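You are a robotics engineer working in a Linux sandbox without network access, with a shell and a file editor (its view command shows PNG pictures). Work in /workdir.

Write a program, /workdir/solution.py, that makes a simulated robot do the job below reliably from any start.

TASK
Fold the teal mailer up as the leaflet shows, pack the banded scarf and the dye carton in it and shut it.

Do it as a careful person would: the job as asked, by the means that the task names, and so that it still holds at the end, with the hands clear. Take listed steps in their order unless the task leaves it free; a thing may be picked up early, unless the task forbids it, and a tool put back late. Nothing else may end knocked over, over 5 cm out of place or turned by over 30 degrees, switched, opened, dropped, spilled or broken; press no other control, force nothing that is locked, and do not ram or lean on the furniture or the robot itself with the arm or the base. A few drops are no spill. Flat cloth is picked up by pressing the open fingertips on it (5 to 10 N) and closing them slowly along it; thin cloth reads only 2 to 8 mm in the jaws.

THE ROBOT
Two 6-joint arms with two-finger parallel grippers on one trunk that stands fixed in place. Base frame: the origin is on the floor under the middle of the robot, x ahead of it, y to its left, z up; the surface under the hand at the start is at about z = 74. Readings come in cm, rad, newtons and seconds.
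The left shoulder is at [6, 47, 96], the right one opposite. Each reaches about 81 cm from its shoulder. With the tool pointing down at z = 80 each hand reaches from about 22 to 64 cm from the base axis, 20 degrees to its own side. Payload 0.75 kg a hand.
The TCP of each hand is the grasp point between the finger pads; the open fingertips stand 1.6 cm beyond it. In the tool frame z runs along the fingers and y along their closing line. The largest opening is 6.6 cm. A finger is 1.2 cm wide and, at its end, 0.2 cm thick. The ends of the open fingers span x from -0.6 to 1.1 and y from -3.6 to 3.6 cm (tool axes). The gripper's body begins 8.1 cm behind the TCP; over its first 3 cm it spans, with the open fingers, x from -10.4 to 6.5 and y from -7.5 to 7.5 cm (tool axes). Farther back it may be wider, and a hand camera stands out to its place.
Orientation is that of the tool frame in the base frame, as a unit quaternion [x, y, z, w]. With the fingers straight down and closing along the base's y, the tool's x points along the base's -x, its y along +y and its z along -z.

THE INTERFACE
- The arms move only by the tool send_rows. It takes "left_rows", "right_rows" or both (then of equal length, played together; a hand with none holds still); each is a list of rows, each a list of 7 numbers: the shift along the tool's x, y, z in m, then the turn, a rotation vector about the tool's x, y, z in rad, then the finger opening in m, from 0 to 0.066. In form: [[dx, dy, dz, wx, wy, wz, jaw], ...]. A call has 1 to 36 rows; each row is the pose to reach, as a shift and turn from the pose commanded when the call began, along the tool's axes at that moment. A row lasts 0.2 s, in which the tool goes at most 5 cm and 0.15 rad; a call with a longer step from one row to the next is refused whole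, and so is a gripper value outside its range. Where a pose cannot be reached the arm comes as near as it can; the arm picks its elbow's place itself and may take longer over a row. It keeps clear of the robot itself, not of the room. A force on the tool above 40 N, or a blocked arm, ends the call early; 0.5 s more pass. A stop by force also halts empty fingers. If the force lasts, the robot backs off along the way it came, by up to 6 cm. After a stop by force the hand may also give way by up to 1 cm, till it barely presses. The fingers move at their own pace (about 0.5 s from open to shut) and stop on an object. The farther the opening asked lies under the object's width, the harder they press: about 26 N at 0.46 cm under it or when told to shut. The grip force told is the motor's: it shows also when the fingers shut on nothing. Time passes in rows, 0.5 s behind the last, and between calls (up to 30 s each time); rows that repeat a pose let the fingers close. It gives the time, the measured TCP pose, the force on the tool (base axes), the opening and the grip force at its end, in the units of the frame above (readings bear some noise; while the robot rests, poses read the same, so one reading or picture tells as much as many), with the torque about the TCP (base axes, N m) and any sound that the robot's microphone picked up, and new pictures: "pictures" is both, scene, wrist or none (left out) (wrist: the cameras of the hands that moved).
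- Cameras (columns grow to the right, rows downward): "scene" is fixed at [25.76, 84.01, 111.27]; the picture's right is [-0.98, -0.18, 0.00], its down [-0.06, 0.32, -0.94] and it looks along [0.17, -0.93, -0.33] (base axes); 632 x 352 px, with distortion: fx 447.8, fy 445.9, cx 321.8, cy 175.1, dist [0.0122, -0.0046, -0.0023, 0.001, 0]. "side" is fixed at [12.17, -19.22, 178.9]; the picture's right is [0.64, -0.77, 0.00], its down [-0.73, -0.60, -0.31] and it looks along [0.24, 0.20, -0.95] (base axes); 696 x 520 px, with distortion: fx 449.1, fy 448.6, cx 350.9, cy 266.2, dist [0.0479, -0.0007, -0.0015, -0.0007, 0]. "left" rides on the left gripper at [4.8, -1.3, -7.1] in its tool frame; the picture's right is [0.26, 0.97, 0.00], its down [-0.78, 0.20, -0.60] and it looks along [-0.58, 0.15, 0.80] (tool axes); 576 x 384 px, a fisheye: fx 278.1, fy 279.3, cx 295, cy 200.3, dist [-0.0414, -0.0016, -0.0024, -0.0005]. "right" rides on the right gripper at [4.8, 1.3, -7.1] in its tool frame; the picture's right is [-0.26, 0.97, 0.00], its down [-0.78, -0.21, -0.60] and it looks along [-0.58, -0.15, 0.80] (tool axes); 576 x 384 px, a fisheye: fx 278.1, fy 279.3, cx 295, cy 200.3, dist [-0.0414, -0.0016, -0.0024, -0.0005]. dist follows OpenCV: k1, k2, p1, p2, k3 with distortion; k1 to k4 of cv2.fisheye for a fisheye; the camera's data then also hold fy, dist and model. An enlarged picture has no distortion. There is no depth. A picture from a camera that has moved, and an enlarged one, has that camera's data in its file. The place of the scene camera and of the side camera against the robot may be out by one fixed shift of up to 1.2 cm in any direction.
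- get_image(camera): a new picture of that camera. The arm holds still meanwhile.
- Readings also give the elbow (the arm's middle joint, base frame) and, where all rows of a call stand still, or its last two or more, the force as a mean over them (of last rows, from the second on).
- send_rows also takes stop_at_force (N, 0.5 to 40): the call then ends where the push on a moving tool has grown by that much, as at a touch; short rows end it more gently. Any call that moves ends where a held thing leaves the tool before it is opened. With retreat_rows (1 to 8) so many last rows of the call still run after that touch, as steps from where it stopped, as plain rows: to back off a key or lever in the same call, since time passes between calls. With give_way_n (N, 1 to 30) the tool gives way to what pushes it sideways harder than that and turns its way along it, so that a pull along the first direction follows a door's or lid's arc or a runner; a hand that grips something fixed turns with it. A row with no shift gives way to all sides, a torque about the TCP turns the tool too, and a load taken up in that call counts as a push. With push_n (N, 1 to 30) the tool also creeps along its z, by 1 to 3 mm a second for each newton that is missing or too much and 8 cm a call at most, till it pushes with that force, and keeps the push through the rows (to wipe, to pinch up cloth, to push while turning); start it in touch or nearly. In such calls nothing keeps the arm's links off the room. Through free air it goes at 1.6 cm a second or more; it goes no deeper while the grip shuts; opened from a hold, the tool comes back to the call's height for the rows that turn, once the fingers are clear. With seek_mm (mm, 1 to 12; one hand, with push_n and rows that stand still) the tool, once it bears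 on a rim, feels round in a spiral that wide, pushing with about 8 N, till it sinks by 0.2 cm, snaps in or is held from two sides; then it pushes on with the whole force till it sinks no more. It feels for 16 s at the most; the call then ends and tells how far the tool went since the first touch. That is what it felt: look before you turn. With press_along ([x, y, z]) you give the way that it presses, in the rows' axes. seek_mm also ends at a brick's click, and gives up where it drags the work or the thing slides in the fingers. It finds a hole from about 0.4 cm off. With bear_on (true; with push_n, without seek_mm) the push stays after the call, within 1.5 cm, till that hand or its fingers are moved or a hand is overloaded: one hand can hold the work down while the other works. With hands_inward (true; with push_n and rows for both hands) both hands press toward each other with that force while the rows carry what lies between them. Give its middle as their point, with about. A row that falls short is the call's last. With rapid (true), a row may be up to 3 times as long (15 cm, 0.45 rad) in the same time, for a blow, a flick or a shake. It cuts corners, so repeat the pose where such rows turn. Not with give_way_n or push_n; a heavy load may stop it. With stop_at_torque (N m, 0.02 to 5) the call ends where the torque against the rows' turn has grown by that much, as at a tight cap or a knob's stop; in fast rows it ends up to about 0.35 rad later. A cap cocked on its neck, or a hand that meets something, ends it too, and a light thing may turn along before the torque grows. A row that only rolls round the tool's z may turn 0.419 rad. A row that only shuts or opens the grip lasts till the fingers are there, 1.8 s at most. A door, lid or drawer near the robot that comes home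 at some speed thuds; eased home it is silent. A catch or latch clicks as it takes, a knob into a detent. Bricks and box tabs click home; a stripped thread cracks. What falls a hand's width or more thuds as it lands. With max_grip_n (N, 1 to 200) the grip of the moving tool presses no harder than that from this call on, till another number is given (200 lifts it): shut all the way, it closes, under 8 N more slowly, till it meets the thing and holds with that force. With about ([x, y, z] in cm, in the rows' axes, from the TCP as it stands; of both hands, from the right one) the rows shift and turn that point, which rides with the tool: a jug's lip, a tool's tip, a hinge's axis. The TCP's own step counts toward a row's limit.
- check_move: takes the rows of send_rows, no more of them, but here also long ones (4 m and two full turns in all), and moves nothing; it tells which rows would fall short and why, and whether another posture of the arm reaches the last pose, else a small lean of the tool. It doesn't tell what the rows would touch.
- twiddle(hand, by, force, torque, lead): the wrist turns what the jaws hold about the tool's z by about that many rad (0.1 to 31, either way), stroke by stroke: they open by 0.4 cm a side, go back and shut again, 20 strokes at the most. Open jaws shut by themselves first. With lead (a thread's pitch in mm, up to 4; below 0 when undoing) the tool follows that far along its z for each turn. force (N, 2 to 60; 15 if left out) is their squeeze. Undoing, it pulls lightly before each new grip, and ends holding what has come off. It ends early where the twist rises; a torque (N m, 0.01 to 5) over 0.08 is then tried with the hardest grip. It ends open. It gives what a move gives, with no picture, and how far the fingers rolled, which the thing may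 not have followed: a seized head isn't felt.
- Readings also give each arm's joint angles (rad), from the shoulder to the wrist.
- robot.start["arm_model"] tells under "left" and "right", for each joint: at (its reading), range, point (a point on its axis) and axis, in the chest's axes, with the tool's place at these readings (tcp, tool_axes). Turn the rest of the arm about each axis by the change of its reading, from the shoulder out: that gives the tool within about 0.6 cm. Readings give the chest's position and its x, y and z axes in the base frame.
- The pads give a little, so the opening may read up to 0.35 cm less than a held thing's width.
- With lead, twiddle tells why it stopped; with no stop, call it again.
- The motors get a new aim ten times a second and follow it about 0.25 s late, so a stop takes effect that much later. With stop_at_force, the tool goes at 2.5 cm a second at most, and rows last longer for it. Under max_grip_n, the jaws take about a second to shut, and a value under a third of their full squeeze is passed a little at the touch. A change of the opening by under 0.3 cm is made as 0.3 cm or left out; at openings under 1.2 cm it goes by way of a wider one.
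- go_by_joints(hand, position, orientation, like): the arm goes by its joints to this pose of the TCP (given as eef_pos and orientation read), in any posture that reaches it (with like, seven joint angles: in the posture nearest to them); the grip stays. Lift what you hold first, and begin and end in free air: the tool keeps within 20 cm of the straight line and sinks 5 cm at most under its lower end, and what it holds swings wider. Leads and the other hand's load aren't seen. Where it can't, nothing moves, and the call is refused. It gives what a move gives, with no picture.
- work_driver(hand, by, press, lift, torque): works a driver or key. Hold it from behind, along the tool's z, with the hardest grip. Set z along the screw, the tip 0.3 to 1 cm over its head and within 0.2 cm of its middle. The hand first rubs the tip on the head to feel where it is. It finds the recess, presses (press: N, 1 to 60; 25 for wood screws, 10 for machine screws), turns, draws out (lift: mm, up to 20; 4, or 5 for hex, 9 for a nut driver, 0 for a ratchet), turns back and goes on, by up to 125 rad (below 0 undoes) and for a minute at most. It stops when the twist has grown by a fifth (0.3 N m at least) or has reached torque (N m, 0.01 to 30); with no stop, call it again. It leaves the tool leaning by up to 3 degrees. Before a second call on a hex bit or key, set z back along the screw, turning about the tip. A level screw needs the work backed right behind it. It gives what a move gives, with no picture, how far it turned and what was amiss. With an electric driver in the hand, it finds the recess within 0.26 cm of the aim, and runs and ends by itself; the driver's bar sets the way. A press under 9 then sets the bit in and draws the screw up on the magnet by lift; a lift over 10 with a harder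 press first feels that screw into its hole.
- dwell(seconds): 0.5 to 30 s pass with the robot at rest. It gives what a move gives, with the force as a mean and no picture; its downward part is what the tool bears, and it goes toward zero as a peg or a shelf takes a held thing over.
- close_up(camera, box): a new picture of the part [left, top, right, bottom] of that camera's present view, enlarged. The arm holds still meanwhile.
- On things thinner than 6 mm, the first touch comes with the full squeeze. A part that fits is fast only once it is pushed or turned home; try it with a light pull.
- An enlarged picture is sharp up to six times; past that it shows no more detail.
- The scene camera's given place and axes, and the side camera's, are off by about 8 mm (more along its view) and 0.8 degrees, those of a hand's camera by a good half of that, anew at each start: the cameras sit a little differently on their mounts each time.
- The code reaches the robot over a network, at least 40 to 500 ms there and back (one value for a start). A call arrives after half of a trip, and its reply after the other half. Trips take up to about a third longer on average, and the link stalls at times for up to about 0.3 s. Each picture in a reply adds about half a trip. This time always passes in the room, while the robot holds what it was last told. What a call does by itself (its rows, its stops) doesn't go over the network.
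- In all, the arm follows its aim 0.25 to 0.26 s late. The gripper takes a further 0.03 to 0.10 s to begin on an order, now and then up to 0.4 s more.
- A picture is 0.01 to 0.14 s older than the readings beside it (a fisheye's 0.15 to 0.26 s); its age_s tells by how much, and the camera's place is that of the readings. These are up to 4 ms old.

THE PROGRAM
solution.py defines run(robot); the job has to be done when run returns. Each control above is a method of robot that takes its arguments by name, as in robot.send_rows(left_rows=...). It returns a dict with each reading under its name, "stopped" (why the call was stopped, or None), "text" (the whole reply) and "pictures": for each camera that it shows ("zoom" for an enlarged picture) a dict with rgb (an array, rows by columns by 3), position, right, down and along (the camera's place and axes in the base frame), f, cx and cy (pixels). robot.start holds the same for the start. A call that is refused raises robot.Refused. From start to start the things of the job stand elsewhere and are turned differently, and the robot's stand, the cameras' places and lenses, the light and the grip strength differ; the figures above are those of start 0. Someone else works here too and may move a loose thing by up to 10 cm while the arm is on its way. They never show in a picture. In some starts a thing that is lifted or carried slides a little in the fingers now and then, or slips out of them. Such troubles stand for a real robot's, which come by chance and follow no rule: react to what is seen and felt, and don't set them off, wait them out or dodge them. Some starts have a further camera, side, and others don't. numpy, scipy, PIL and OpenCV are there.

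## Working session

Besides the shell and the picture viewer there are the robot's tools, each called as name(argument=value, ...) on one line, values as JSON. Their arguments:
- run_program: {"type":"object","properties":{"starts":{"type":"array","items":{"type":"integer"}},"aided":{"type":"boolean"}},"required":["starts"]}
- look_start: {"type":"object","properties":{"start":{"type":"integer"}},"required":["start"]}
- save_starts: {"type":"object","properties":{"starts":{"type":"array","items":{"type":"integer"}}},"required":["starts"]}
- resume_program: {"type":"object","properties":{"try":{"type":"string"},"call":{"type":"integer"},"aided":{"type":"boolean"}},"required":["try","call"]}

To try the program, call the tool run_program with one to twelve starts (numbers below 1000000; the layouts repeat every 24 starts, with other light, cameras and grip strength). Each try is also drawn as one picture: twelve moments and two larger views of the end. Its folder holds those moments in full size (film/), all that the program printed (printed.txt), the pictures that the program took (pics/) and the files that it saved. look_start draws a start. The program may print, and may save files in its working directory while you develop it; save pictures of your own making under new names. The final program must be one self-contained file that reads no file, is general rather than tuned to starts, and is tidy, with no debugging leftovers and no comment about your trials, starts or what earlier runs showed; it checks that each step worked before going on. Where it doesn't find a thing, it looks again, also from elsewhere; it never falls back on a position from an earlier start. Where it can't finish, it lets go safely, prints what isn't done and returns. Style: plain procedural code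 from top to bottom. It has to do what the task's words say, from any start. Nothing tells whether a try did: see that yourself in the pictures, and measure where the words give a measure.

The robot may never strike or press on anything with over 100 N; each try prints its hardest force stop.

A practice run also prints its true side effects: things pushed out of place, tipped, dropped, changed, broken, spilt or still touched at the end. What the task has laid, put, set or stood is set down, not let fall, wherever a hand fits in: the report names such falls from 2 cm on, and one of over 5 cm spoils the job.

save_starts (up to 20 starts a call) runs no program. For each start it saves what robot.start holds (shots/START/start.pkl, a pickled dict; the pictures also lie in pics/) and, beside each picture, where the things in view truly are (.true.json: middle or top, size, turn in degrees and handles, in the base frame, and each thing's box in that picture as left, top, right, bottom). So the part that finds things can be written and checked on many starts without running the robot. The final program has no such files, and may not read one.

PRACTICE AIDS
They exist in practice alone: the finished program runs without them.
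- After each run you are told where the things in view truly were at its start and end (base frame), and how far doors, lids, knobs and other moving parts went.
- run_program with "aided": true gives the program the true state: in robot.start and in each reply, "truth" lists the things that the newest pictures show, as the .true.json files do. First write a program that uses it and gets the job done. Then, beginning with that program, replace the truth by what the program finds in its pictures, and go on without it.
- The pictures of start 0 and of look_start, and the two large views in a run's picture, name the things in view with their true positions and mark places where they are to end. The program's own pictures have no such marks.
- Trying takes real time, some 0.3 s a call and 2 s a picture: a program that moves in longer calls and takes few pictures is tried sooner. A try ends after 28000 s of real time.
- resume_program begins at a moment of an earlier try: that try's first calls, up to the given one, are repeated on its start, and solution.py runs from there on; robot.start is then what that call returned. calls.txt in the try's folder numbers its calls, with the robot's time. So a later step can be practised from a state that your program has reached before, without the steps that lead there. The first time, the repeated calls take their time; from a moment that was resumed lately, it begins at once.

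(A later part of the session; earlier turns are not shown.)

```bash
cd /workdir; cat src/f_fold.py
```

```text
# ---------------------------------------------------------------- poses in the mailer's frame
# Every pose is written for the left hand and the mailer's left side. The right hand takes its mirror image.

def leaning(azimuth, tilt, housing):
    """Tool axes: the fingers point toward azimuth, tilted from straight down; the housing faces its own azimuth."""
    a = np.radians(azimuth)
    return about([np.sin(a), -np.cos(a), 0], tilt) @ about(UP, housing) @ np.diag([-1.0, 1, -1])


def spot(hand, point, lean, jaw, finger=0, force=(0, 0, 0)):
    """The pose with a fingertip (finger 0: the middle of both) at point. The lean may also be given as tool axes."""
    rot = lean if np.ndim(lean) == 2 else leaning(*lean)
    p = np.asarray(point, float) - rot @ fingertip(jaw, finger)
    flip, axes = np.array([-SIDE[hand], 1, 1]), mailer_axes()
    return Pose(in_world(p * flip), axes @ (rot * flip[:, None] * flip[[1, 0, 2]]), jaw, axes @ (np.array(force) * flip),
                finger * flip[0])


def flap_frame(hand, name, angle):
    """A panel's turn and shift when it is folded to angle; a dict gives the angles of several creases."""
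    angles = {key: W.angle[key.replace("left", hand)] for key in PANELS}
    return panel_frames({**angles, **(angle if isinstance(angle, dict) else {name: angle})})[name]


def flap_point(hand, name, angle, along, radius, gap=0.1):
    """The point that lies radius from a flap's crease and gap off its outer face."""
    _, point, direction, _ = PANELS[name]
    rot, shift = flap_frame(hand, name, angle)
    return rot @ ([*point, -gap] + radius * np.cross(UP, [*direction, 0]) + along * np.abs([*direction, 0])) + shift


def on_flap(hand, name, angle, along, radius, lean, jaw, finger=0, push=0, bear=0, gap=0.1):
    """A fingertip on the outer face of a flap: it pushes the flap on, and bears toward its crease."""
    force = flap_frame(hand, name, angle)[0] @ (push * UP - bear * np.cross(UP, [*PANELS[name][2], 0]))
    return spot(hand, flap_point(hand, name, angle, along, radius, gap), lean, jaw, finger, force)


def shifted(pose, shift):
    return pose._replace(p=pose.p + shift)


def present(hand, jaw=None):
    arm = W.arm[hand]
    return Pose(*arm.goal, arm.jaw if jaw is None else jaw)


def carried(pose, goal):
    """The pose that a hand has when the mailer, and the hand with it, has gone to goal."""
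    swing = mailer_axes(goal) @ mailer_axes().T
    return pose._replace(p=in_world(in_mailer(pose.p), goal), rot=swing @ pose.rot, force=swing @ pose.force)


def viewpoint(hand, point, lean):
    """A pose to look from. It follows the mailer as far as the arms reach well."""
    return carried(spot(hand, point, lean, OPEN), np.clip(W.pose, (34, 3, np.radians(-100)), (39, 21, np.radians(-75))))


def home(hand):
    """Beside the mailer and above it, with the camera on it."""
    return viewpoint(hand, (-18, -1, 18), (0, 8, 0))


def look(*hands, changed=()):
    """Brings the mailer's pose and crease angles up to date. The changed creases may stand at any angle."""
    fly(**{hand: [home(hand)] for hand in hands})
    cams = pictures(*hands)
    track(cams, changed)
    return cams


def look_while_held(hand, changed=()):
    """A look with the free hand, once the other holds the mailer. It must still be where that hand went for it."""
    before = W.pose
    look(hand, changed=changed)
    if np.abs(pose_change(W.pose, before) * [1, 1, 15]).max() > 1.5:
        raise Blocked("the mailer has moved")


def go(hand, *poses, **options):
    play({hand: poses}, **options)


def wait(seconds):
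    take_readings(W.robot.dwell(seconds=seconds))


# ---------------------------------------------------------------- holding the mailer still

def hold(hand, place, lean, jaw=0.0, force=10, height=0.4, way=()):
    """Presses the mailer on the table with the fingertips; less hard where the arm is stiff, and leaning more far out."""
    def at(z, down=0):
        return spot(hand, (*place, height + z), (lean[0], tilt, lean[2]), jaw, force=(0, 0, -down))
    for tilt in lean[1] + np.arange(0, 13, 3):
        if posture(W.arm[hand], at(0))[0][1] < np.radians(63):
            break
    fly(**{hand: [*way, at(9), at(2)]})
    go(hand, at(0.5), speed=0.7, free=True)
    go(hand, at(0), at(0, force / 2), speed=0.4)
    go(hand, at(0, force * np.interp(np.linalg.norm(W.reply[hand + "_force"]), (16, 27), (1, 0.5))), speed=0.4)


def hold_side_flap(hand):
    hold(hand, (-18, 0), (-30, 27, 150), OPEN, 9)


def hold_side_wall(hand, force=7, inward=1.0):
    hold(hand, (inward - 9, -2.5), (0, 54, 180), 4.0, force, 7.0, [spot(hand, (-19, -2, 17), (0, 30, 150), 4.0)])


def let_go(hand, height=9):
    go(hand, present(hand), shifted(present(hand), UP), speed=1)
    go(hand, shifted(present(hand), (height - 1) * UP), free=True)


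def at_front_wall(hand, x, y, z, jaw, down=0):
    return spot(hand, (x, y, z), (0, 32, 180), jaw, force=(0, 0, -down))


def pinch_front_wall(hand, down=5):
    fly(**{hand: [at_front_wall(hand, -15, -6, 16, 3.5), at_front_wall(hand, -5.5, -5.8, 8.5, 3.5)]})
    go(hand, at_front_wall(hand, -3.6, -5.65, 4, 3.5), speed=1, free=True)
    go(hand, at_front_wall(hand, -3.6, -5.65, 4, 0), speed=0.1, hold=3)
    go(hand, at_front_wall(hand, -3.6, -5.65, 4, 0, down), speed=0.5)


def free_front_wall(hand):
    go(hand, present(hand), speed=1)
    go(hand, present(hand, 3.5), hold=2)
    go(hand, at_front_wall(hand, -5.5, -5.8, 8.5, 3.5), at_front_wall(hand, -15, -6, 16, 3.5), free=True)


# ---------------------------------------------------------------- front wall, back wall and ears

def lift_edge(hand, name, along, radius, lean, finger, arc, hold=0):
    """Sets an open finger on the table beside a flat flap, bears against the flap's edge and leads it up the arc."""
    def beside(gap, height, down=0, bear=0):
        pose = on_flap(hand, name, 0, along, radius + gap, lean, 6.0, finger, bear=bear, gap=-height)
        return pose._replace(force=pose.force - down * UP)
    fly(**{hand: [beside(0.7, 8), beside(0.7, 2.5)]})
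    for down, bear in ((2, 6), (3, 7.5), (1, 6), (4, 8)):
        go(hand, beside(0.7, 0.6), speed=0.7, free=True)
        go(hand, beside(0.7, 0, down), beside(0, 0, down), beside(0, 0, down, bear), speed=0.15)
        go(hand, beside(0, 0, 0, bear), on_flap(hand, name, 13, along, radius, lean, 6.0, finger, bear=bear, gap=0), speed=0.3)
        if W.reply[hand + "_finger_force"] > 1.2:
            go(hand, *arc, speed=0.5, hold=hold)
            if W.reply[hand + "_finger_force"] > 0.4:
                return
        go(hand, beside(0.7, 5), beside(0.7, 2), speed=1)
    raise Blocked(f"the finger slips off the {name}")


def loosen_ear(wall):
    """Bends the left ear of a flat wall up, so that a finger can get under it."""
    name, lean = f"left {wall} ear", (0, 5, 90)
    y, place, grip = {"back": (8.3, 4.5, (20, 30, 90)), "front": (-8.0, -4.5, (8, 26, 40))}[wall]
    hold("right", (-6.5, place), grip)
    look_while_held("left")
    arc = [on_flap("left", name, a, y, 5.17, lean, 6.0, 1, bear=b, gap=0) for a, b in ((22, 5.5), (38, 4.5))]
    lift_edge("left", name, y, 5.17, lean, 1, arc, 8)
    go("left", *[on_flap("left", name, a, y, r, lean, 6.0, 1, gap=0) for a, r in ((38, 5.5), (30, 6.5), (40, 9))], speed=1)
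    let_go("right")


def raise_wall(wall):
    """Slides a finger under the loosened ear and on under the wall, and swings the wall up."""
    place, grip, lean, track, arc = {
        "back": ((-4.5, 0.3), (52, 37, 25), (-15, 57, 75), ((-15.2, 9.5), (-13.5, 9.8), (-9.6, 10.4)),
                 ((10, -8, 5.0, (-12, 56, 68)), (25, -7.3, 5.4, (-8, 62, 60)), (45, -7, 5.6, (-11, 79, 35)),
                  (70, -7, 5.6, (-13, 79, 14)), (85, -7, 5.6, (-14, 76, 7)), (100, -7, 5.6, (-14, 73, 0)))),
        "front": ((-4.3, -0.4), (0, 31, 15), (-12, 57, 80), ((-15.2, -9.3), (-13.5, -9.5), (-9.6, -10.1)),
                  ((11, -8.3, 4.7, (-12, 59, 85)), (25, -7.6, 4.9, (-12, 65, 88)), (42, -7.3, 5.1, (-8, 70, 92)),
                   (65, -7.3, 5.2, (-2, 70, 95)), (88, -7.3, 5.2, (5, 65, 95))))}[wall]
    hold("right", place, grip)
    look_while_held("left", [f"left {wall} ear"])
    start, y = track[0], track[0][1]
    fly(left=[spot("left", (-18, y, 9), (0, 25, 80), OPEN, 1), spot("left", (-16, y, 1.7), lean, OPEN, 1)])
    go("left", spot("left", (*start, 0.5), lean, OPEN, 1), speed=0.6, free=True)
    go("left", *[spot("left", (*point, 0.42), lean, OPEN, 1) for point in track[1:]], speed=0.7)
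    poses = [on_flap("left", wall, a, x, r, way, OPEN, 1) for a, x, r, way in arc]
    go("left", *poses, speed=1.2, hold=10)
    go("left", *poses[:1:-1], on_flap("left", wall, 36, -19, 5.6, arc[2][3], OPEN, 1), speed=1.5)
    fly(left=[spot("left", (-20, y / 2, 13), (0, 45, 50), OPEN)])
    let_go("right", 12)


def crease_front_wall():
    """Folds the half-raised front wall far inward and holds it there, so that it springs back to upright."""
    def at_edge(angle, tilt, push=1):
        pose = on_flap("left", "front", angle, -2.6, 6.2, (90, tilt, 0), 6.0, -1, push)
        return shifted(pose, 1.3 * pose.rot[:, 2])

    def on_face(angle, radius, push=0, bear=0):
        return on_flap("left", "front", angle, -2.6, radius, (90, 20, 0), 6.0, -1, push, bear)
    hold_side_flap("right")
    look_while_held("left")
    angle = W.angle["front"]
    before = shifted(at_edge(angle, 9, 0), -0.9 * mailer_axes()[:, 1])
    fly(left=[shifted(before, 6 * UP), before])
    go("left", *[at_edge(a, t) for a, t in ((angle, 9), (55, 15), (70, 20)) if a >= angle],
       *[on_face(*k) for k in ((85, 5.0, 2, 0), (105, 5.0, 2, 1), (125, 5.1, 3, 2), (140, 5.2, 3, 1), (150, 5.2, 3, 1))],
       speed=0.8)
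    wait(SETTING)
    go("left", *[on_face(a, 5.3) for a in (145, 130, 110, 90, 78)], spot("left", (-2.6, -8, 11), (90, 20, 0), 6.0, -1), speed=1.5)
    let_go("right")


def behind_back_wall(hand, angle, x, push=0, bear=0):
    lean = [np.interp(angle, (45, 70, 90, 110, 150), k) for k in ((-10, -25, -40, -60, -68), (68, 76, 70, 60, 58),
                                                                  (48, 5, -28, -58, -62))]
    return on_flap(hand, "back", angle, x, np.interp(angle, (50, 120, 158), (5.8, 5.0, 5.6)), lean, OPEN, 1, push, bear)


def crease_back_wall():
    """Folds the half-raised back wall far inward and holds it there, so that it springs back to upright."""
    hold_side_flap("right")
    look_while_held("left")
    angle = min(W.angle["back"], 75) - 8
    fly(left=[spot("left", (-20, 3, 13), (0, 45, 35), OPEN), behind_back_wall("left", angle, -19)])
    go("left", behind_back_wall("left", angle, -7.3), speed=2)
    go("left", *[behind_back_wall("left", a, -7.3, push, bear)
                 for a, push, bear in ((70, 1, 0), (90, 1, 1), (110, 2, 2), (130, 2, 2), (145, 3, 1), (158, 3, 1))], speed=1)
    wait(2.5 * SETTING)
    go("left", *[behind_back_wall("left", a, -7.3) for a in (150, 130, 110, 90, 70)], behind_back_wall("left", 70, -19),
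       speed=1.5)
    fly(left=[spot("left", (-20, 3, 13), (0, 45, 10), OPEN)])
    let_go("right")


def fold_ear(hand, wall):
    """Pushes an ear of a raised wall far inward and holds it there, so that it springs back to square."""
    name, y = f"left {wall} ear", {"back": 7.6, "front": -7.6}[wall]
    leans = {"back": ((5, 50, 90), (8, 51, 95), (14, 54, 105)), "front": ((0, 45, 110), (0, 45, 110), (-14, 52, 120))}[wall]

    def at(angle, radius=None, push=0, upright=None):
        lean = [np.interp(angle, (45, 80, 163), k) for k in zip(*leans)]
        angles = {name: angle, wall: upright or min(W.angle[wall], 88)}
        return on_flap(hand, name, angles, y, radius or np.interp(angle, (0, 145), (4.55, 4.3)), lean, 0, push=push, gap=0.2)
    hold_side_flap(OTHER[hand])
    look_while_held(hand)
    start = min(W.angle[f"{hand} {wall} ear"], 40)
    fly(**{hand: [spot(hand, (-18, y * 0.6, 9), leans[0], 0), shifted(at(start - 14, 7.5), 1.5 * UP), at(start - 14, 7.5)]})
    go(hand, at(start - 25), speed=1, free=True)
    go(hand, *[at(a, push=1) for a in (start + 15, 55, 80)], *[at(a, push=1, upright=88) for a in (120, 145, 163)], speed=1)
    wait(SETTING)
    go(hand, *[at(a, upright=90) for a in (145, 120, 80)], spot(hand, (-13, y * 0.2, 5), leans[0], 0),
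       spot(hand, (-17, 0, 11), leans[0], 0), speed=1.5)
    let_go(OTHER[hand])


def straighten_walls():
    """Pushes the back and the front wall upright again after the work on their ears."""
    def behind(angle, x):
        lean = [np.interp(angle, (60, 75, 91), k) for k in ((-15, -20, -25), (70, 72, 72), (30, 15, 0))]
        return on_flap("right", "back", angle, x, 5.0, lean, OPEN, 1)
    hold_side_flap("left")
    look_while_held("right")
    if W.angle["back"] < UPRIGHT:
        start = W.angle["back"] - 10
        fly(right=[spot("right", (-20, 5, 11), (0, 50, 50), OPEN, 1), behind(start, -19)])
        go("right", behind(start, -7.3), speed=2, free=True)
        go("right", behind(80, -7.3), behind(93, -7.3), speed=0.7, hold=20)
        go("right", behind(75, -7.3), behind(75, -19), spot("right", (-20, 2, 11), (0, 50, 50), OPEN, 1), speed=1.5)
    if W.angle["front"] < UPRIGHT:
        lean = (60, 22, 0)
        outside = on_flap("right", "front", W.angle["front"] - 12, -4.5, 5.0, lean, 5.0, -1)
        fly(right=[spot("right", (-14, -7, 13), lean, 5.0, -1), shifted(outside, 5 * UP), outside])
        go("right", on_flap("right", "front", 95, -4.5, 5.0, lean, 5.0, -1), speed=0.7, hold=5)
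        go("right", outside, shifted(outside, 5 * UP), spot("right", (-14, -7, 13), lean, 5.0, -1), speed=1.5)
    let_go("left")


# ---------------------------------------------------------------- the side walls

ROLL_AT = -0.8


def curl(outer, top, inner):
    return {"left outer": outer, "left top": top, "left inner": inner}


def across(tilt):
    """The lean with the jaws across the side wall, tilted outward."""
    return np.degrees(np.arctan2(6, tilt)), np.hypot(6, tilt), -90


def at_flap_end(hand, angles, depth, lean, jaw, finger, bear=0, out=0):
    pose = on_flap(hand, "left inner", curl(*angles), ROLL_AT, 6.0 + out, lean, jaw, finger, bear=bear, gap=0)
    return shifted(pose, -depth * UP)


def loosen_side(hand):
    """Bends the end of a flat side flap up, so that a finger can get under it."""
    lean = (0, 20, -85)
    arc = [at_flap_end(hand, (0, top, inner), 0, (0, tilt, -85), 6.0, -1, bear)
           for top, inner, tilt, bear in ((12, 14, 8, 5.5), (13, 32, 14, 5), (13, 47, 18, 4.5))]
    lift_edge(hand, "left inner", ROLL_AT, 6.0, (0, 5, -85), -1, arc)
    go(hand, at_flap_end(hand, (0, 13, 44), 0, lean, 6.0, -1, out=0.5), at_flap_end(hand, (0, 10, 35), 0, lean, 6.0, -1, out=1.6),
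       spot(hand, (-23.3, ROLL_AT, 3), lean, 6.0, -1), speed=1)


def raise_side(hand):
    """Gets the shut fingers under the loosened side flap, swings it up and lets it spring back half way."""
    lean = (0, 20, -85)

    def under(angles, jaw):
        return on_flap(hand, "left inner", curl(*angles), ROLL_AT, 4.4, lean, jaw, 1)
    go(hand, spot(hand, (-23.3, ROLL_AT, 3), lean, 0, -1), hold=2)
    go(hand, spot(hand, (-22.8, ROLL_AT, 0.6), lean, 0, 1), speed=0.7, free=True)
    go(hand, spot(hand, (-22.1, ROLL_AT, 0.6), lean, 0, 1),
       *[at_flap_end(hand, a, depth, lean, 0, 1) for a, depth in (((2, 8, 30), 2.3), ((20, 8, 33), 2.0), ((45, 8, 33), 1.7))],
       speed=0.6)
    go(hand, under((62, 7, 30), 3), under((82, 7, 30), 5.5), speed=1, hold=3)
    go(hand, under((60, 3, 25), 5.5), *[at_flap_end(hand, a, depth, lean, 5.5, 1)
                                        for a, depth in (((45, 0, 19), 1.5), ((33, 0, 19), 1.0), ((33, 0, 19), -3))],
       speed=1.2, free=True)


def roll_side(hand):
    """Pushes the half-raised side flap upright, and breaks its top crease over the ears."""
    lean = (*across(18)[:2], -85)

    def pressing(angles, radius, inward, down, jaw):
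        return spot(hand, flap_point(hand, "left inner", curl(*angles), ROLL_AT, radius), lean, jaw, 1, (inward, 0, -down))
    rest = [W.angle[f"{hand} {part}"] for part in ("outer", "top", "inner")]
    rest[0] -= 8
    fly(**{hand: [at_flap_end(hand, rest, -3, lean, 5.5, 1)]})
    go(hand, at_flap_end(hand, rest, 4.0, lean, 5.5, 1), speed=1.2, free=True)
    go(hand, at_flap_end(hand, (45, 3, 24), 4.4, lean, 5.5, 1),
       *[on_flap(hand, "left inner", curl(a, 5, 25), ROLL_AT, 0.6, lean, 5.5, 1) for a in (62, 78, 90)], speed=0.7)
    go(hand, pressing((91, 20, 35), 0.5, 3, 1, 5.5), pressing((91, 55, 30), 0.4, 3, 3, 4), pressing((91, 90, 30), 0.2, 1, 6, 3),
       pressing((91, 90, 30), 0.2, 1, 9, 3), speed=0.3, hold=6)
    go(hand, pressing((91, 90, 35), 0.8, 0, 2, 2.0), pressing((91, 90, 50), 1.4, 0, 2, 1.7), speed=0.3)


def push_up_side(hand):
    """Pushes a side flap upright whose top crease is already broken, with the inner finger on the flap's end."""
    def over(angles, radius, jaw):
        return spot(hand, flap_point(hand, "left inner", curl(*angles), ROLL_AT, radius), across(25), jaw, 1)
    outer, top, _ = rest = [W.angle[name] for name in side_flap(hand)]
    fly(**{hand: [shifted(over(rest, 4.8, OPEN), 4 * UP)]})
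    go(hand, over(rest, 4.8, OPEN), over((outer, top, 174 - outer - top), 4.8, OPEN), over((70, 62, 56), 4.0, 4.4),
       over((88, 78, 42), 3.4, 3.4), speed=0.5)


def squeeze_side(hand, clicks):
    """Squeezes the outer and the inner wall together, then draws the inner one down with a light grip till both tabs click."""
    def astride(angles, outer, inner):
        a = flap_point(hand, "left outer", curl(*angles), ROLL_AT, outer)
        b = flap_point(hand, "left inner", curl(*angles), ROLL_AT, inner)
        tilt = np.degrees(np.arctan2((b - a)[2], (b - a)[0]))
        return spot(hand, b, across(tilt), min(np.linalg.norm(b - a) - 0.2, OPEN), 1)

    def at(z, jaw, down=0):
        return spot(hand, (max(jaw, 1) / 2 - 9.5, ROLL_AT, z), across(0), jaw, force=(0, 0, -down))
    go(hand, astride((90, 88, 45), 3.0, 3.2), astride((90, 88, 55), 2.0, 4.6), speed=0.5)
    for low, grip in ((1.6, 12), (1.3, 15), (1.6, 9), (1.1, 12), (1.4, 17)):
        go(hand, at(low + 0.2, 2.6), at(low, 2.0), at(low + 0.2, 1.4), at(low + 0.5, 0.5), speed=0.2, hold=2)
        go(hand, at(low + 0.5, 1.3), at(2.5, 1.3), speed=0.4, hold=2)
        go(hand, at(2.5, 0), hold=6, max_grip_n=grip)
        go(hand, at(0.9, 0, 5), at(0.9, 0, 5), at(0.9, 0, 5), at(1.3, 0), speed=0.3)
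        go(hand, spot(hand, (-9, ROLL_AT, 1.5), across(0), 2.5), hold=3, max_grip_n=200)
        if W.clicks >= clicks:
            break
    go(hand, spot(hand, (-9, ROLL_AT, 8.5), across(0), 2.5), speed=2, free=True)


def press_side(hand):
    """Presses on the side wall's top, so that its tabs sink all the way into their slots."""
    W.angle.update(dict.fromkeys(side_flap(hand), 90))
    go(hand, *[spot(hand, (-8.9, ROLL_AT, z), across(5), 0) for z in (8.5, 8, 7.3)], speed=0.5, free=True)
    go(hand, *[spot(hand, (-8.9, ROLL_AT, 6.6), across(5), 0, force=(0, 0, -down)) for down in (0, 8)], speed=0.3, hold=3)


def lift_side(hand):
    pinch_front_wall(OTHER[hand])
    look_while_held(hand)
    if sum(W.angle[name] for name in side_flap(hand)) < 15:
        loosen_side(hand)
    else:
        fly(**{hand: [spot(hand, (-23.3, ROLL_AT, z), (0, 20, -85), 0, -1) for z in (9, 3)]})
    raise_side(hand)
    fly(**{hand: [home(hand)]})
    free_front_wall(OTHER[hand])


def latch_side(hand, clicks):
    pinch_front_wall(OTHER[hand])
    look_while_held(hand)
    if W.angle[hand + " top"] + W.angle[hand + " inner"] < 60:
        roll_side(hand)
    else:
        push_up_side(hand)
    squeeze_side(hand, clicks)
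    if W.clicks >= clicks:
        press_side(hand)
    let_go(hand, 7)
    fly(**{hand: [home(hand)]})
    free_front_wall(OTHER[hand])


# ---------------------------------------------------------------- wings, tuck flap and lid

def fold_wing(hand):
    """Pinches a wing from above, turns it far inward and holds it there, so that it springs back to square."""
    def at(angle, jaw, above=0):
        rot, shift = flap_frame(hand, "left wing", {"left wing": angle, "lid": 90 - W.angle["back"]})
        return spot(hand, rot @ [-12.4, 19.5 + above, HALF] + shift, rot @ [[-1, 0, 0], [0, 0, -1], [0, -1, 0]], jaw)
    hold_side_wall(OTHER[hand])
    look_while_held(hand)
    start = W.angle[hand + " wing"]
    fly(**{hand: [at(start, 5, 4)]})
    go(hand, at(start, 5), speed=1, free=True)
    go(hand, at(start, 0), hold=2)
    go(hand, *[at(a, 0) for a in np.linspace(start, 155, 11)], speed=1)
    wait(2 * SETTING)
    go(hand, *[at(a, 0) for a in (135, 120, 105, 96)], speed=1.5)
    go(hand, at(96, 3), hold=2)
    go(hand, at(96, 3, 4), spot(hand, (-18, -1, 19), (0, 0, 80), 3), free=True)
    let_go(OTHER[hand])


def fold_tuck():
    """Pinches the tuck flap from above and turns it forward."""
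    def at(angle, jaw, back=0, lid=0):
        rot = about([1, 0, 0], angle + lid) @ leaning(0, 25, 0)
        point = flap_point("left", "tuck", {"back": 90, "lid": lid, "tuck": angle}, -3, 4.0, -HALF)
        return spot("left", point - back * rot[:, 2], rot, jaw)
    hold_side_wall("right")
    look_while_held("left")
    start = W.angle["tuck"]
    fly(left=[spot("left", (-14, 0, 26), (0, 15, 0), 5), at(start, 5, 4)])
    go("left", at(start, 5), speed=1, free=True)
    go("left", at(start, 0), hold=2)
    go("left", *[at(a, 0, 0, -a / 10) for a in np.linspace(start, 100, 6)[1:]], speed=1)
    wait(SETTING)
    go("left", at(80, 0), at(66, 0), speed=1.5)
    go("left", at(66, 3), hold=2)
    go("left", at(66, 3, 4), free=True)
    fly(left=[spot("left", (-16, -4, 22), (50, 40, 0), OPEN)])
    let_go("right")


def shut_lid():
    """With one finger on the tuck flap and one on the lid, leads the flap in behind the front wall; presses the lid down."""
    def point(name, radius, lid, tuck):
        return flap_point("left", name, {"back": 90, "lid": lid, "tuck": tuck}, -3, radius, 0.05)

    def on_tuck(lid, tuck, tilt, jaw, above=0):
        return spot("left", point("tuck", 3.4, lid, tuck) + above * UP, (90, tilt, 0), jaw, -1)

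    def on_lid(lid, tilt, jaw, down=0):
        return spot("left", point("lid", 7.9, lid, 90), (90, tilt, 0), jaw, 1, (0, 0, -down))
    hold_side_wall("right", 6, 0.05)
    look_while_held("left")
    lid, tuck = W.angle["back"] + W.angle["lid"] - 90, W.angle["tuck"]
    fly(left=[spot("left", (-14, -2, 25), (0, 8, 0), 5, -1), on_tuck(lid, tuck, 0, 5, 4)])
    go("left", on_tuck(lid, tuck, 0, 5, 0.6), speed=1, free=True)
    go("left", on_tuck(lid, tuck, 0, 5), on_tuck(lid, max(tuck, 75), 0, 5),
       *[on_tuck(max(lid, k[0]), *k[1:]) for k in ((10, 95, 0, 5), (20, 110, 0, 3.5), (35, 118, 5, 3.6), (50, 118, 18, 3.7),
                                                   (60, 118, 26, 3.8), (70, 116, 30, 4.2))], speed=0.5)
    go("left", on_lid(73, 25, 5.5), on_lid(80, 15, 6), on_lid(90, 10, 6, 3), on_lid(90, 10, 6, 8), speed=0.4)
    wait(SETTING)
    let_go("left", 8)
    let_go("right")
```

```bash
cd /workdir; cat src/w_run.py src/x_dev.py exp/e51.py; cat lg.py
```

```text
# ---------------------------------------------------------------- the job

def back_off():
    """Frees both hands after a move that was cut short: first the one that moved, then the one that holds the mailer."""
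    def attempt(hand, pose, **options):
        with suppress(Blocked, Stuck):
            go(hand, pose, **options)
    hands = sorted(HANDS, key=lambda hand: hand not in W.busy)
    if W.source and W.reply["right_grip_width"] > W.arm["right"].jaw + 4:
        with suppress(Blocked, Stuck):
            put_back()
    for hand in hands:
        jaw = max(W.arm[hand].jaw, min(W.reply[hand + "_grip_width"] + 3, OPEN))
        attempt(hand, present(hand, jaw), hold=2)
        for shift in (-4 * W.arm[hand].goal[1][:, 2], 7 * UP):
            attempt(hand, shifted(present(hand, jaw), shift), speed=1.5, max_grip_n=200)


def fold(action, args, least, changed, yaw=-90, reach=24, clicks=0):
    """Does one step of the folding, again if need be, until each crease in least stands near its angle or beyond it."""
    for tries in range(5):
        lacking = [f"the {name} panel does not stay folded" for name in least if W.angle[name] < least[name] - 2 * tries]
        lacking += ["the side wall's tabs do not click home"] * (W.clicks < clicks)
        if not lacking:
            return
        if tries == 4:
            raise Stuck(lacking[0])
        try:
            stage(yaw, reach)
            action(*args)
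        except Blocked:
            back_off()
        look(*HANDS, changed=changed)


def lift_wall(wall):
    if W.angle[f"left {wall} ear"] < 9:
        loosen_ear(wall)
    raise_wall(wall)


def get_ready(robot):
    W.robot, W.reply, W.angle = robot, robot.start, dict.fromkeys(PANELS, 0.0)
    for hand in HANDS:
        W.arm[hand] = make_arm(robot.start, hand)
        fit_mount(hand)
    find_blank()
    calibrate(VIEWS[:4])
    map_table(survey(-28, -12))
    stage(-90, 24, (1.0, 1.2, 0.06))
    calibrate(VIEWS)


def raise_walls():
    for wall in ("back", "front"):
        fold(lift_wall, [wall], {wall: 30}, [wall, f"left {wall} ear"])
    fold(crease_front_wall, [], {"front": 72}, ["front"])
    fold(crease_back_wall, [], {"back": 87}, ["back"])


def fold_ears():
    for hand in HANDS:
        for wall in ("back", "front"):
            fold(fold_ear, [hand, wall], {f"{hand} {wall} ear": 72}, [f"{hand} {wall} ear"])
    fold(straighten_walls, [], {"back": 86, "front": 85}, ["back", "front"])


def fold_sides():
    for hand, yaw, reach in (("right", -90, 24), ("left", -80, 10)):
        flap, clicks = side_flap(hand), W.clicks + 2
        fold(lift_side, [hand], {flap[0]: 20}, flap, yaw, reach)
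        fold(latch_side, [hand, clicks], {flap[0]: 80, flap[2]: 80}, flap, yaw, min(reach, 12.5), clicks)


def pack_goods():
    pack(SCARF, 2 * HALF)
    pack(CARTON, 2 * HALF + SCARF.height)


def shut_box():
    for hand in ("right", "left"):
        fold(fold_wing, [hand], {hand + " wing": 86}, [hand + " wing"], -88, 10)
    fold(fold_tuck, [], {"tuck": 44}, ["tuck"], -88, 10)
    fold(shut_lid, [], {"lid": 85}, ["lid", "tuck"], -88, 10)


def run(robot):
    to_do = [(raise_walls, "raising the front and back walls"), (fold_ears, "folding the ears in"),
             (fold_sides, "rolling the side walls in"), (pack_goods, "packing the scarf and the carton"),
             (shut_box, "shutting the lid")]
    try:
        get_ready(robot)
        while to_do:
            to_do[0][0]()
            to_do.pop(0)
        print("The mailer is folded, packed and shut.")
    except (Stuck, Blocked, robot.Refused) as trouble:
        with suppress(robot.Refused):
            back_off()
        print(f"Stopped: {trouble}. Not done: {', '.join(name for _, name in to_do)}.")


import pickle, time, traceback, sys
np.set_printoptions(precision=2, suppress=True, linewidth=200)
AIDED = False; LOOKS = []; LOG = []; BIAS = np.zeros(3); TR = {}; TC = [-9]; T0 = time.time()
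def truth(): return TR
def tpose(T):
    m = T['teal mailer']; a = np.radians(m['yaw'])
    for n, sg in (('back wall', 1), ('front wall', -1)):
        if n in T:
            d = (np.array(T[n]['pivot']) - m['centre']) * sg; b = np.arctan2(d[1], d[0]) - np.pi / 2
            a = a + np.pi * np.round((b - a) / np.pi); break
    if 'left outer wall' in T and 'right outer wall' in T:
        d = np.array(T['right outer wall']['pivot']) - T['left outer wall']['pivot']; a = np.arctan2(d[1], d[0])
    return W.pose + pose_change([m['centre'][0], m['centre'][1], a], W.pose)
def short(n): return ''.join(w[0] for w in n.split()) if ' ' in n else n
def key_of(n): return n.replace(' wall top',' top').replace(' wall','').replace('lid wing','wing').replace('tuck flap','tuck')
def tangles(T0):
    T={key_of(n):t for n,t in T0.items() if 'now' in t}; A={k:t['now'] for k,t in T.items()}
    def ang(k,sg):
        d=mailer_axes().T@np.array(T[k]['axis'])*(1 if k.startswith('left') else -1); return np.degrees(np.arctan2(d[2]*sg,d[1]))
    for s in HANDS:
        if s+' front ear' in T: A.setdefault('front',ang(s+' front ear',-1))
        if s+' back ear' in T: A.setdefault('back',ang(s+' back ear',1))
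    for s in HANDS:
        if s+' wing' in T and 'back' in A: A.setdefault('lid',(ang(s+' wing',1)-A['back']+90)%360-90)
    return A
def astr(A): return ' '.join(f"{short(n)}={v:.0f}" for n, v in sorted(A.items()) if abs(v) > 1.5)
def pstr(p): return f"({p[0]:.1f},{p[1]:.1f},{np.degrees(p[2]):.0f})"
def where(): return '/'.join(f.name for f in traceback.extract_stack()[:-2] if f.filename.endswith('solution.py') and f.name not in ('run','guarded','look','fold','track','<module>','play','go','fly','<listcomp>'))
def say(*a): print(f"[{W.reply['clock']:.0f}]", *a, file=open('log.txt','a'), flush=True)
_take = take_readings
def take_readings(reply):
    odd=[l for l in reply.get('text','').split('\n') if l.strip() and not l.startswith(('left_','right_','chest','clock','truth','stops so far','picture')) and 'joints allow' not in l]
    if 'left_joint angles' in reply:
        _take(reply); LOG.append(dict(where=' '.join(f'{f.name}:{f.lineno}' for f in traceback.extract_stack()[:-1] if f.filename.endswith('solution.py') and f.name not in ('run','guarded','fold','play','go')), pose=W.pose,
            reply={k:v for k,v in reply.items() if k not in ('pictures','text','truth')}, arms={h:dict(goal=a.goal,force=a.force,jaw=a.jaw,now=tool_pose(h),q=a.q,offset=a.offset,lead=a.lead,command=a.command) for h,a in W.arm.items()}))
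    if odd: say('  TEXT',where(),' / '.join(odd)[:200])
    if reply.get('pictures') and reply['clock'] > TC[0] + 3: TR.clear()
    if reply.get('pictures'): TC[0] = reply['clock']; TR.update({t['name'].replace('teal mailer ', ''): t for t in reply.get('truth', [])})
def keep(kind, cams, **k):
    LOOKS.append(dict(kind=kind, where=where(), clock=W.reply['clock'], cams=[dict(c, rgb=cv2.imencode('.png', c['rgb'])[1]) for c in cams], truth=dict(TR),
        pose=None if W.pose is None else W.pose.copy(), angle=dict(W.angle), hands={h:(*tool_pose(h),W.reply[h+'_grip_width']) for h in HANDS}, **k))
_track = globals().get('track')
def track(cams, changed=()):
    keep('track', cams, changed=list(changed)); old = dict(W.angle)
    if not AIDED: _track(cams, changed)
    has = 'teal mailer' in TR
    if has: tp, ta = tpose(TR) + W.bias, tangles(TR); LOOKS[-1].update(tpose=tp, tangle=ta)
    if AIDED and has: W.pose = tp; W.angle.update(ta)
    err = ''
    if has and not AIDED: err = ' ERR '+pstr(W.pose-tp)+' '+' '.join(f'{short(k)}{W.angle[k]-v:+.0f}' for k,v in ta.items() if abs(W.angle[k]-v)>5)
    say(where(), pstr(W.pose), ' '.join(f"{short(k)}={v:.0f}" for k,v in W.angle.items() if abs(v-old[k])>3 or k in changed)+err)
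_fit_thing = fit_thing
def fit_thing(goods, cams, place):
    keep('thing', cams, name=goods.name, near=place); p = _fit_thing(goods, cams, place); t = TR.get(goods.name); e = ''
    if t: e = p-[*t['centre'][:2],t['foot_top_z'][1],np.radians(t['yaw'])]; e[3]=(np.degrees(e[3])+90)%180-90
    say(where(), goods.name, 'in mailer', in_mailer(p[:3]), 'moved', p[:3]-place[:3], 'ERR', e, 'grip', W.reply['right_grip_width']); return p
_fit_arms = fit_arms
def fit_arms(views):
    e = _fit_arms(views); W.last = (len(views), e); W.views = list(views); return e
_calibrate = calibrate
def calibrate(views):
    _calibrate(views); W.bias = W.pose - tpose(TR) if 'teal mailer' in TR else np.zeros(3); say('cal', W.last[0], round(W.last[1], 3), pstr(W.pose), 'err', pstr(W.pose - tpose(TR)) if 'teal mailer' in TR else '', *[np.degrees(a.offset).round(1) for a in W.arm.values()])
_map_table = map_table
def map_table(cams):
    keep('survey', cams); _map_table(cams); np.save('room.npy', W.room)
_next_leg = next_leg
def next_leg(goal):
    g = _next_leg(goal); say('slide', pstr(W.pose), '>', pstr(g), 'goal', pstr(goal)); return g
_back_off = back_off
def back_off():
    e = sys.exc_info(); say('BLOCKED', str(e[1])[:110], [f'{f.name}:{f.lineno}' for f in traceback.extract_tb(e[2])][1:]); _back_off()
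def save_state(name):
    pickle.dump({k: (None if k == 'source' else v) for k, v in vars(W).items() if k != 'robot'}, open(name + '.state', 'wb')); say('STATE', name, f'real {time.time()-T0:.0f}')
def guarded(robot, state, *steps):
    try:
        if state: vars(W).update(pickle.load(open(state, 'rb'))); W.robot = robot; take_readings(robot.start)
        else: get_ready(robot); save_state('ready')
        for f in steps: f(); save_state(f.__name__)
        print('DONE', W.reply['clock'])
    except Exception as e: print('ERR', W.reply['clock'], str(e)[:100]); say('ERR', type(e).__name__, str(e)[:100], [f'{f.name}:{f.lineno}' for f in traceback.extract_tb(sys.exc_info()[2])])
    finally: pickle.dump(LOOKS, open('looks.pkl', 'wb')); pickle.dump(LOG, open('log.pkl', 'wb'))
def probe(label, hand='right', cams=('left', 'right', 'scene')):
    T = {}
    for c in cams:
        r = W.robot.get_image(camera=c); T.update({t['name'].replace('teal mailer ', ''): t for t in r.get('truth', [])})
    A = tangles(T); p, rot = tool_pose(hand); h = hand
    say('PROBE', label, ' '.join(f"{short(k)}={A[k]:.1f}" for k in (h+' outer', h+' top', h+' inner', 'back', 'front', h+' back ear', h+' front ear') if k in A),
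        'tip', in_mailer(p+rot@[0.38,0,1.6]).round(1), 'F', (np.array(W.reply[h+'_force'])@mailer_axes()).round(), 'g', W.reply[h+'_grip_width'], W.reply[h+'_finger_force'],
        'tilt', T.get('teal mailer', {}).get('tilt'), T.get('teal mailer', {}).get('foot_top_z'), 'clicks', W.clicks)
def run(robot): guarded(robot,None,raise_walls,fold_ears,fold_sides,pack_goods,shut_box)
"""python3 lg.py run first last : per-call tip miss (mailer frame), force"""
import pickle,sys,glob,numpy as np
np.set_printoptions(precision=1,suppress=True,linewidth=200)
L=pickle.load(open(glob.glob('runs/'+sys.argv[1]+'*/log.pkl')[0],'rb')); a,b=map(float,sys.argv[2:4]); hands=sys.argv[4:] or ['left','right']
for e in L:
    r=e['reply']
    if not a<=r['clock']<=b: continue
    c,s=np.cos(e['pose'][2]),np.sin(e['pose'][2]); R=np.array([[c,-s,0],[s,c,0],[0,0,1]]); o=f"{r['clock']:.0f} {' '.join(e['where'].split()[-2:]):34s}"
    for h in hands:
        A=e['arms'][h]; t=np.array([0.38,0,1.6]); g=A['goal'][0]+A['goal'][1]@t; n=A['now'][0]+A['now'][1]@t
        o+=f" {h[0]} at {(n-[*e['pose'][:2],74])@R} miss {(n-g)@R} F {(np.array(r[h+'_force'])@R).round().astype(int)}"+(f" g {r[h+'_grip_width']}/{r[h+'_finger_force']} q {np.degrees(A['q']).round().astype(int)}" if len(hands)==1 else '')
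    print(o)
```

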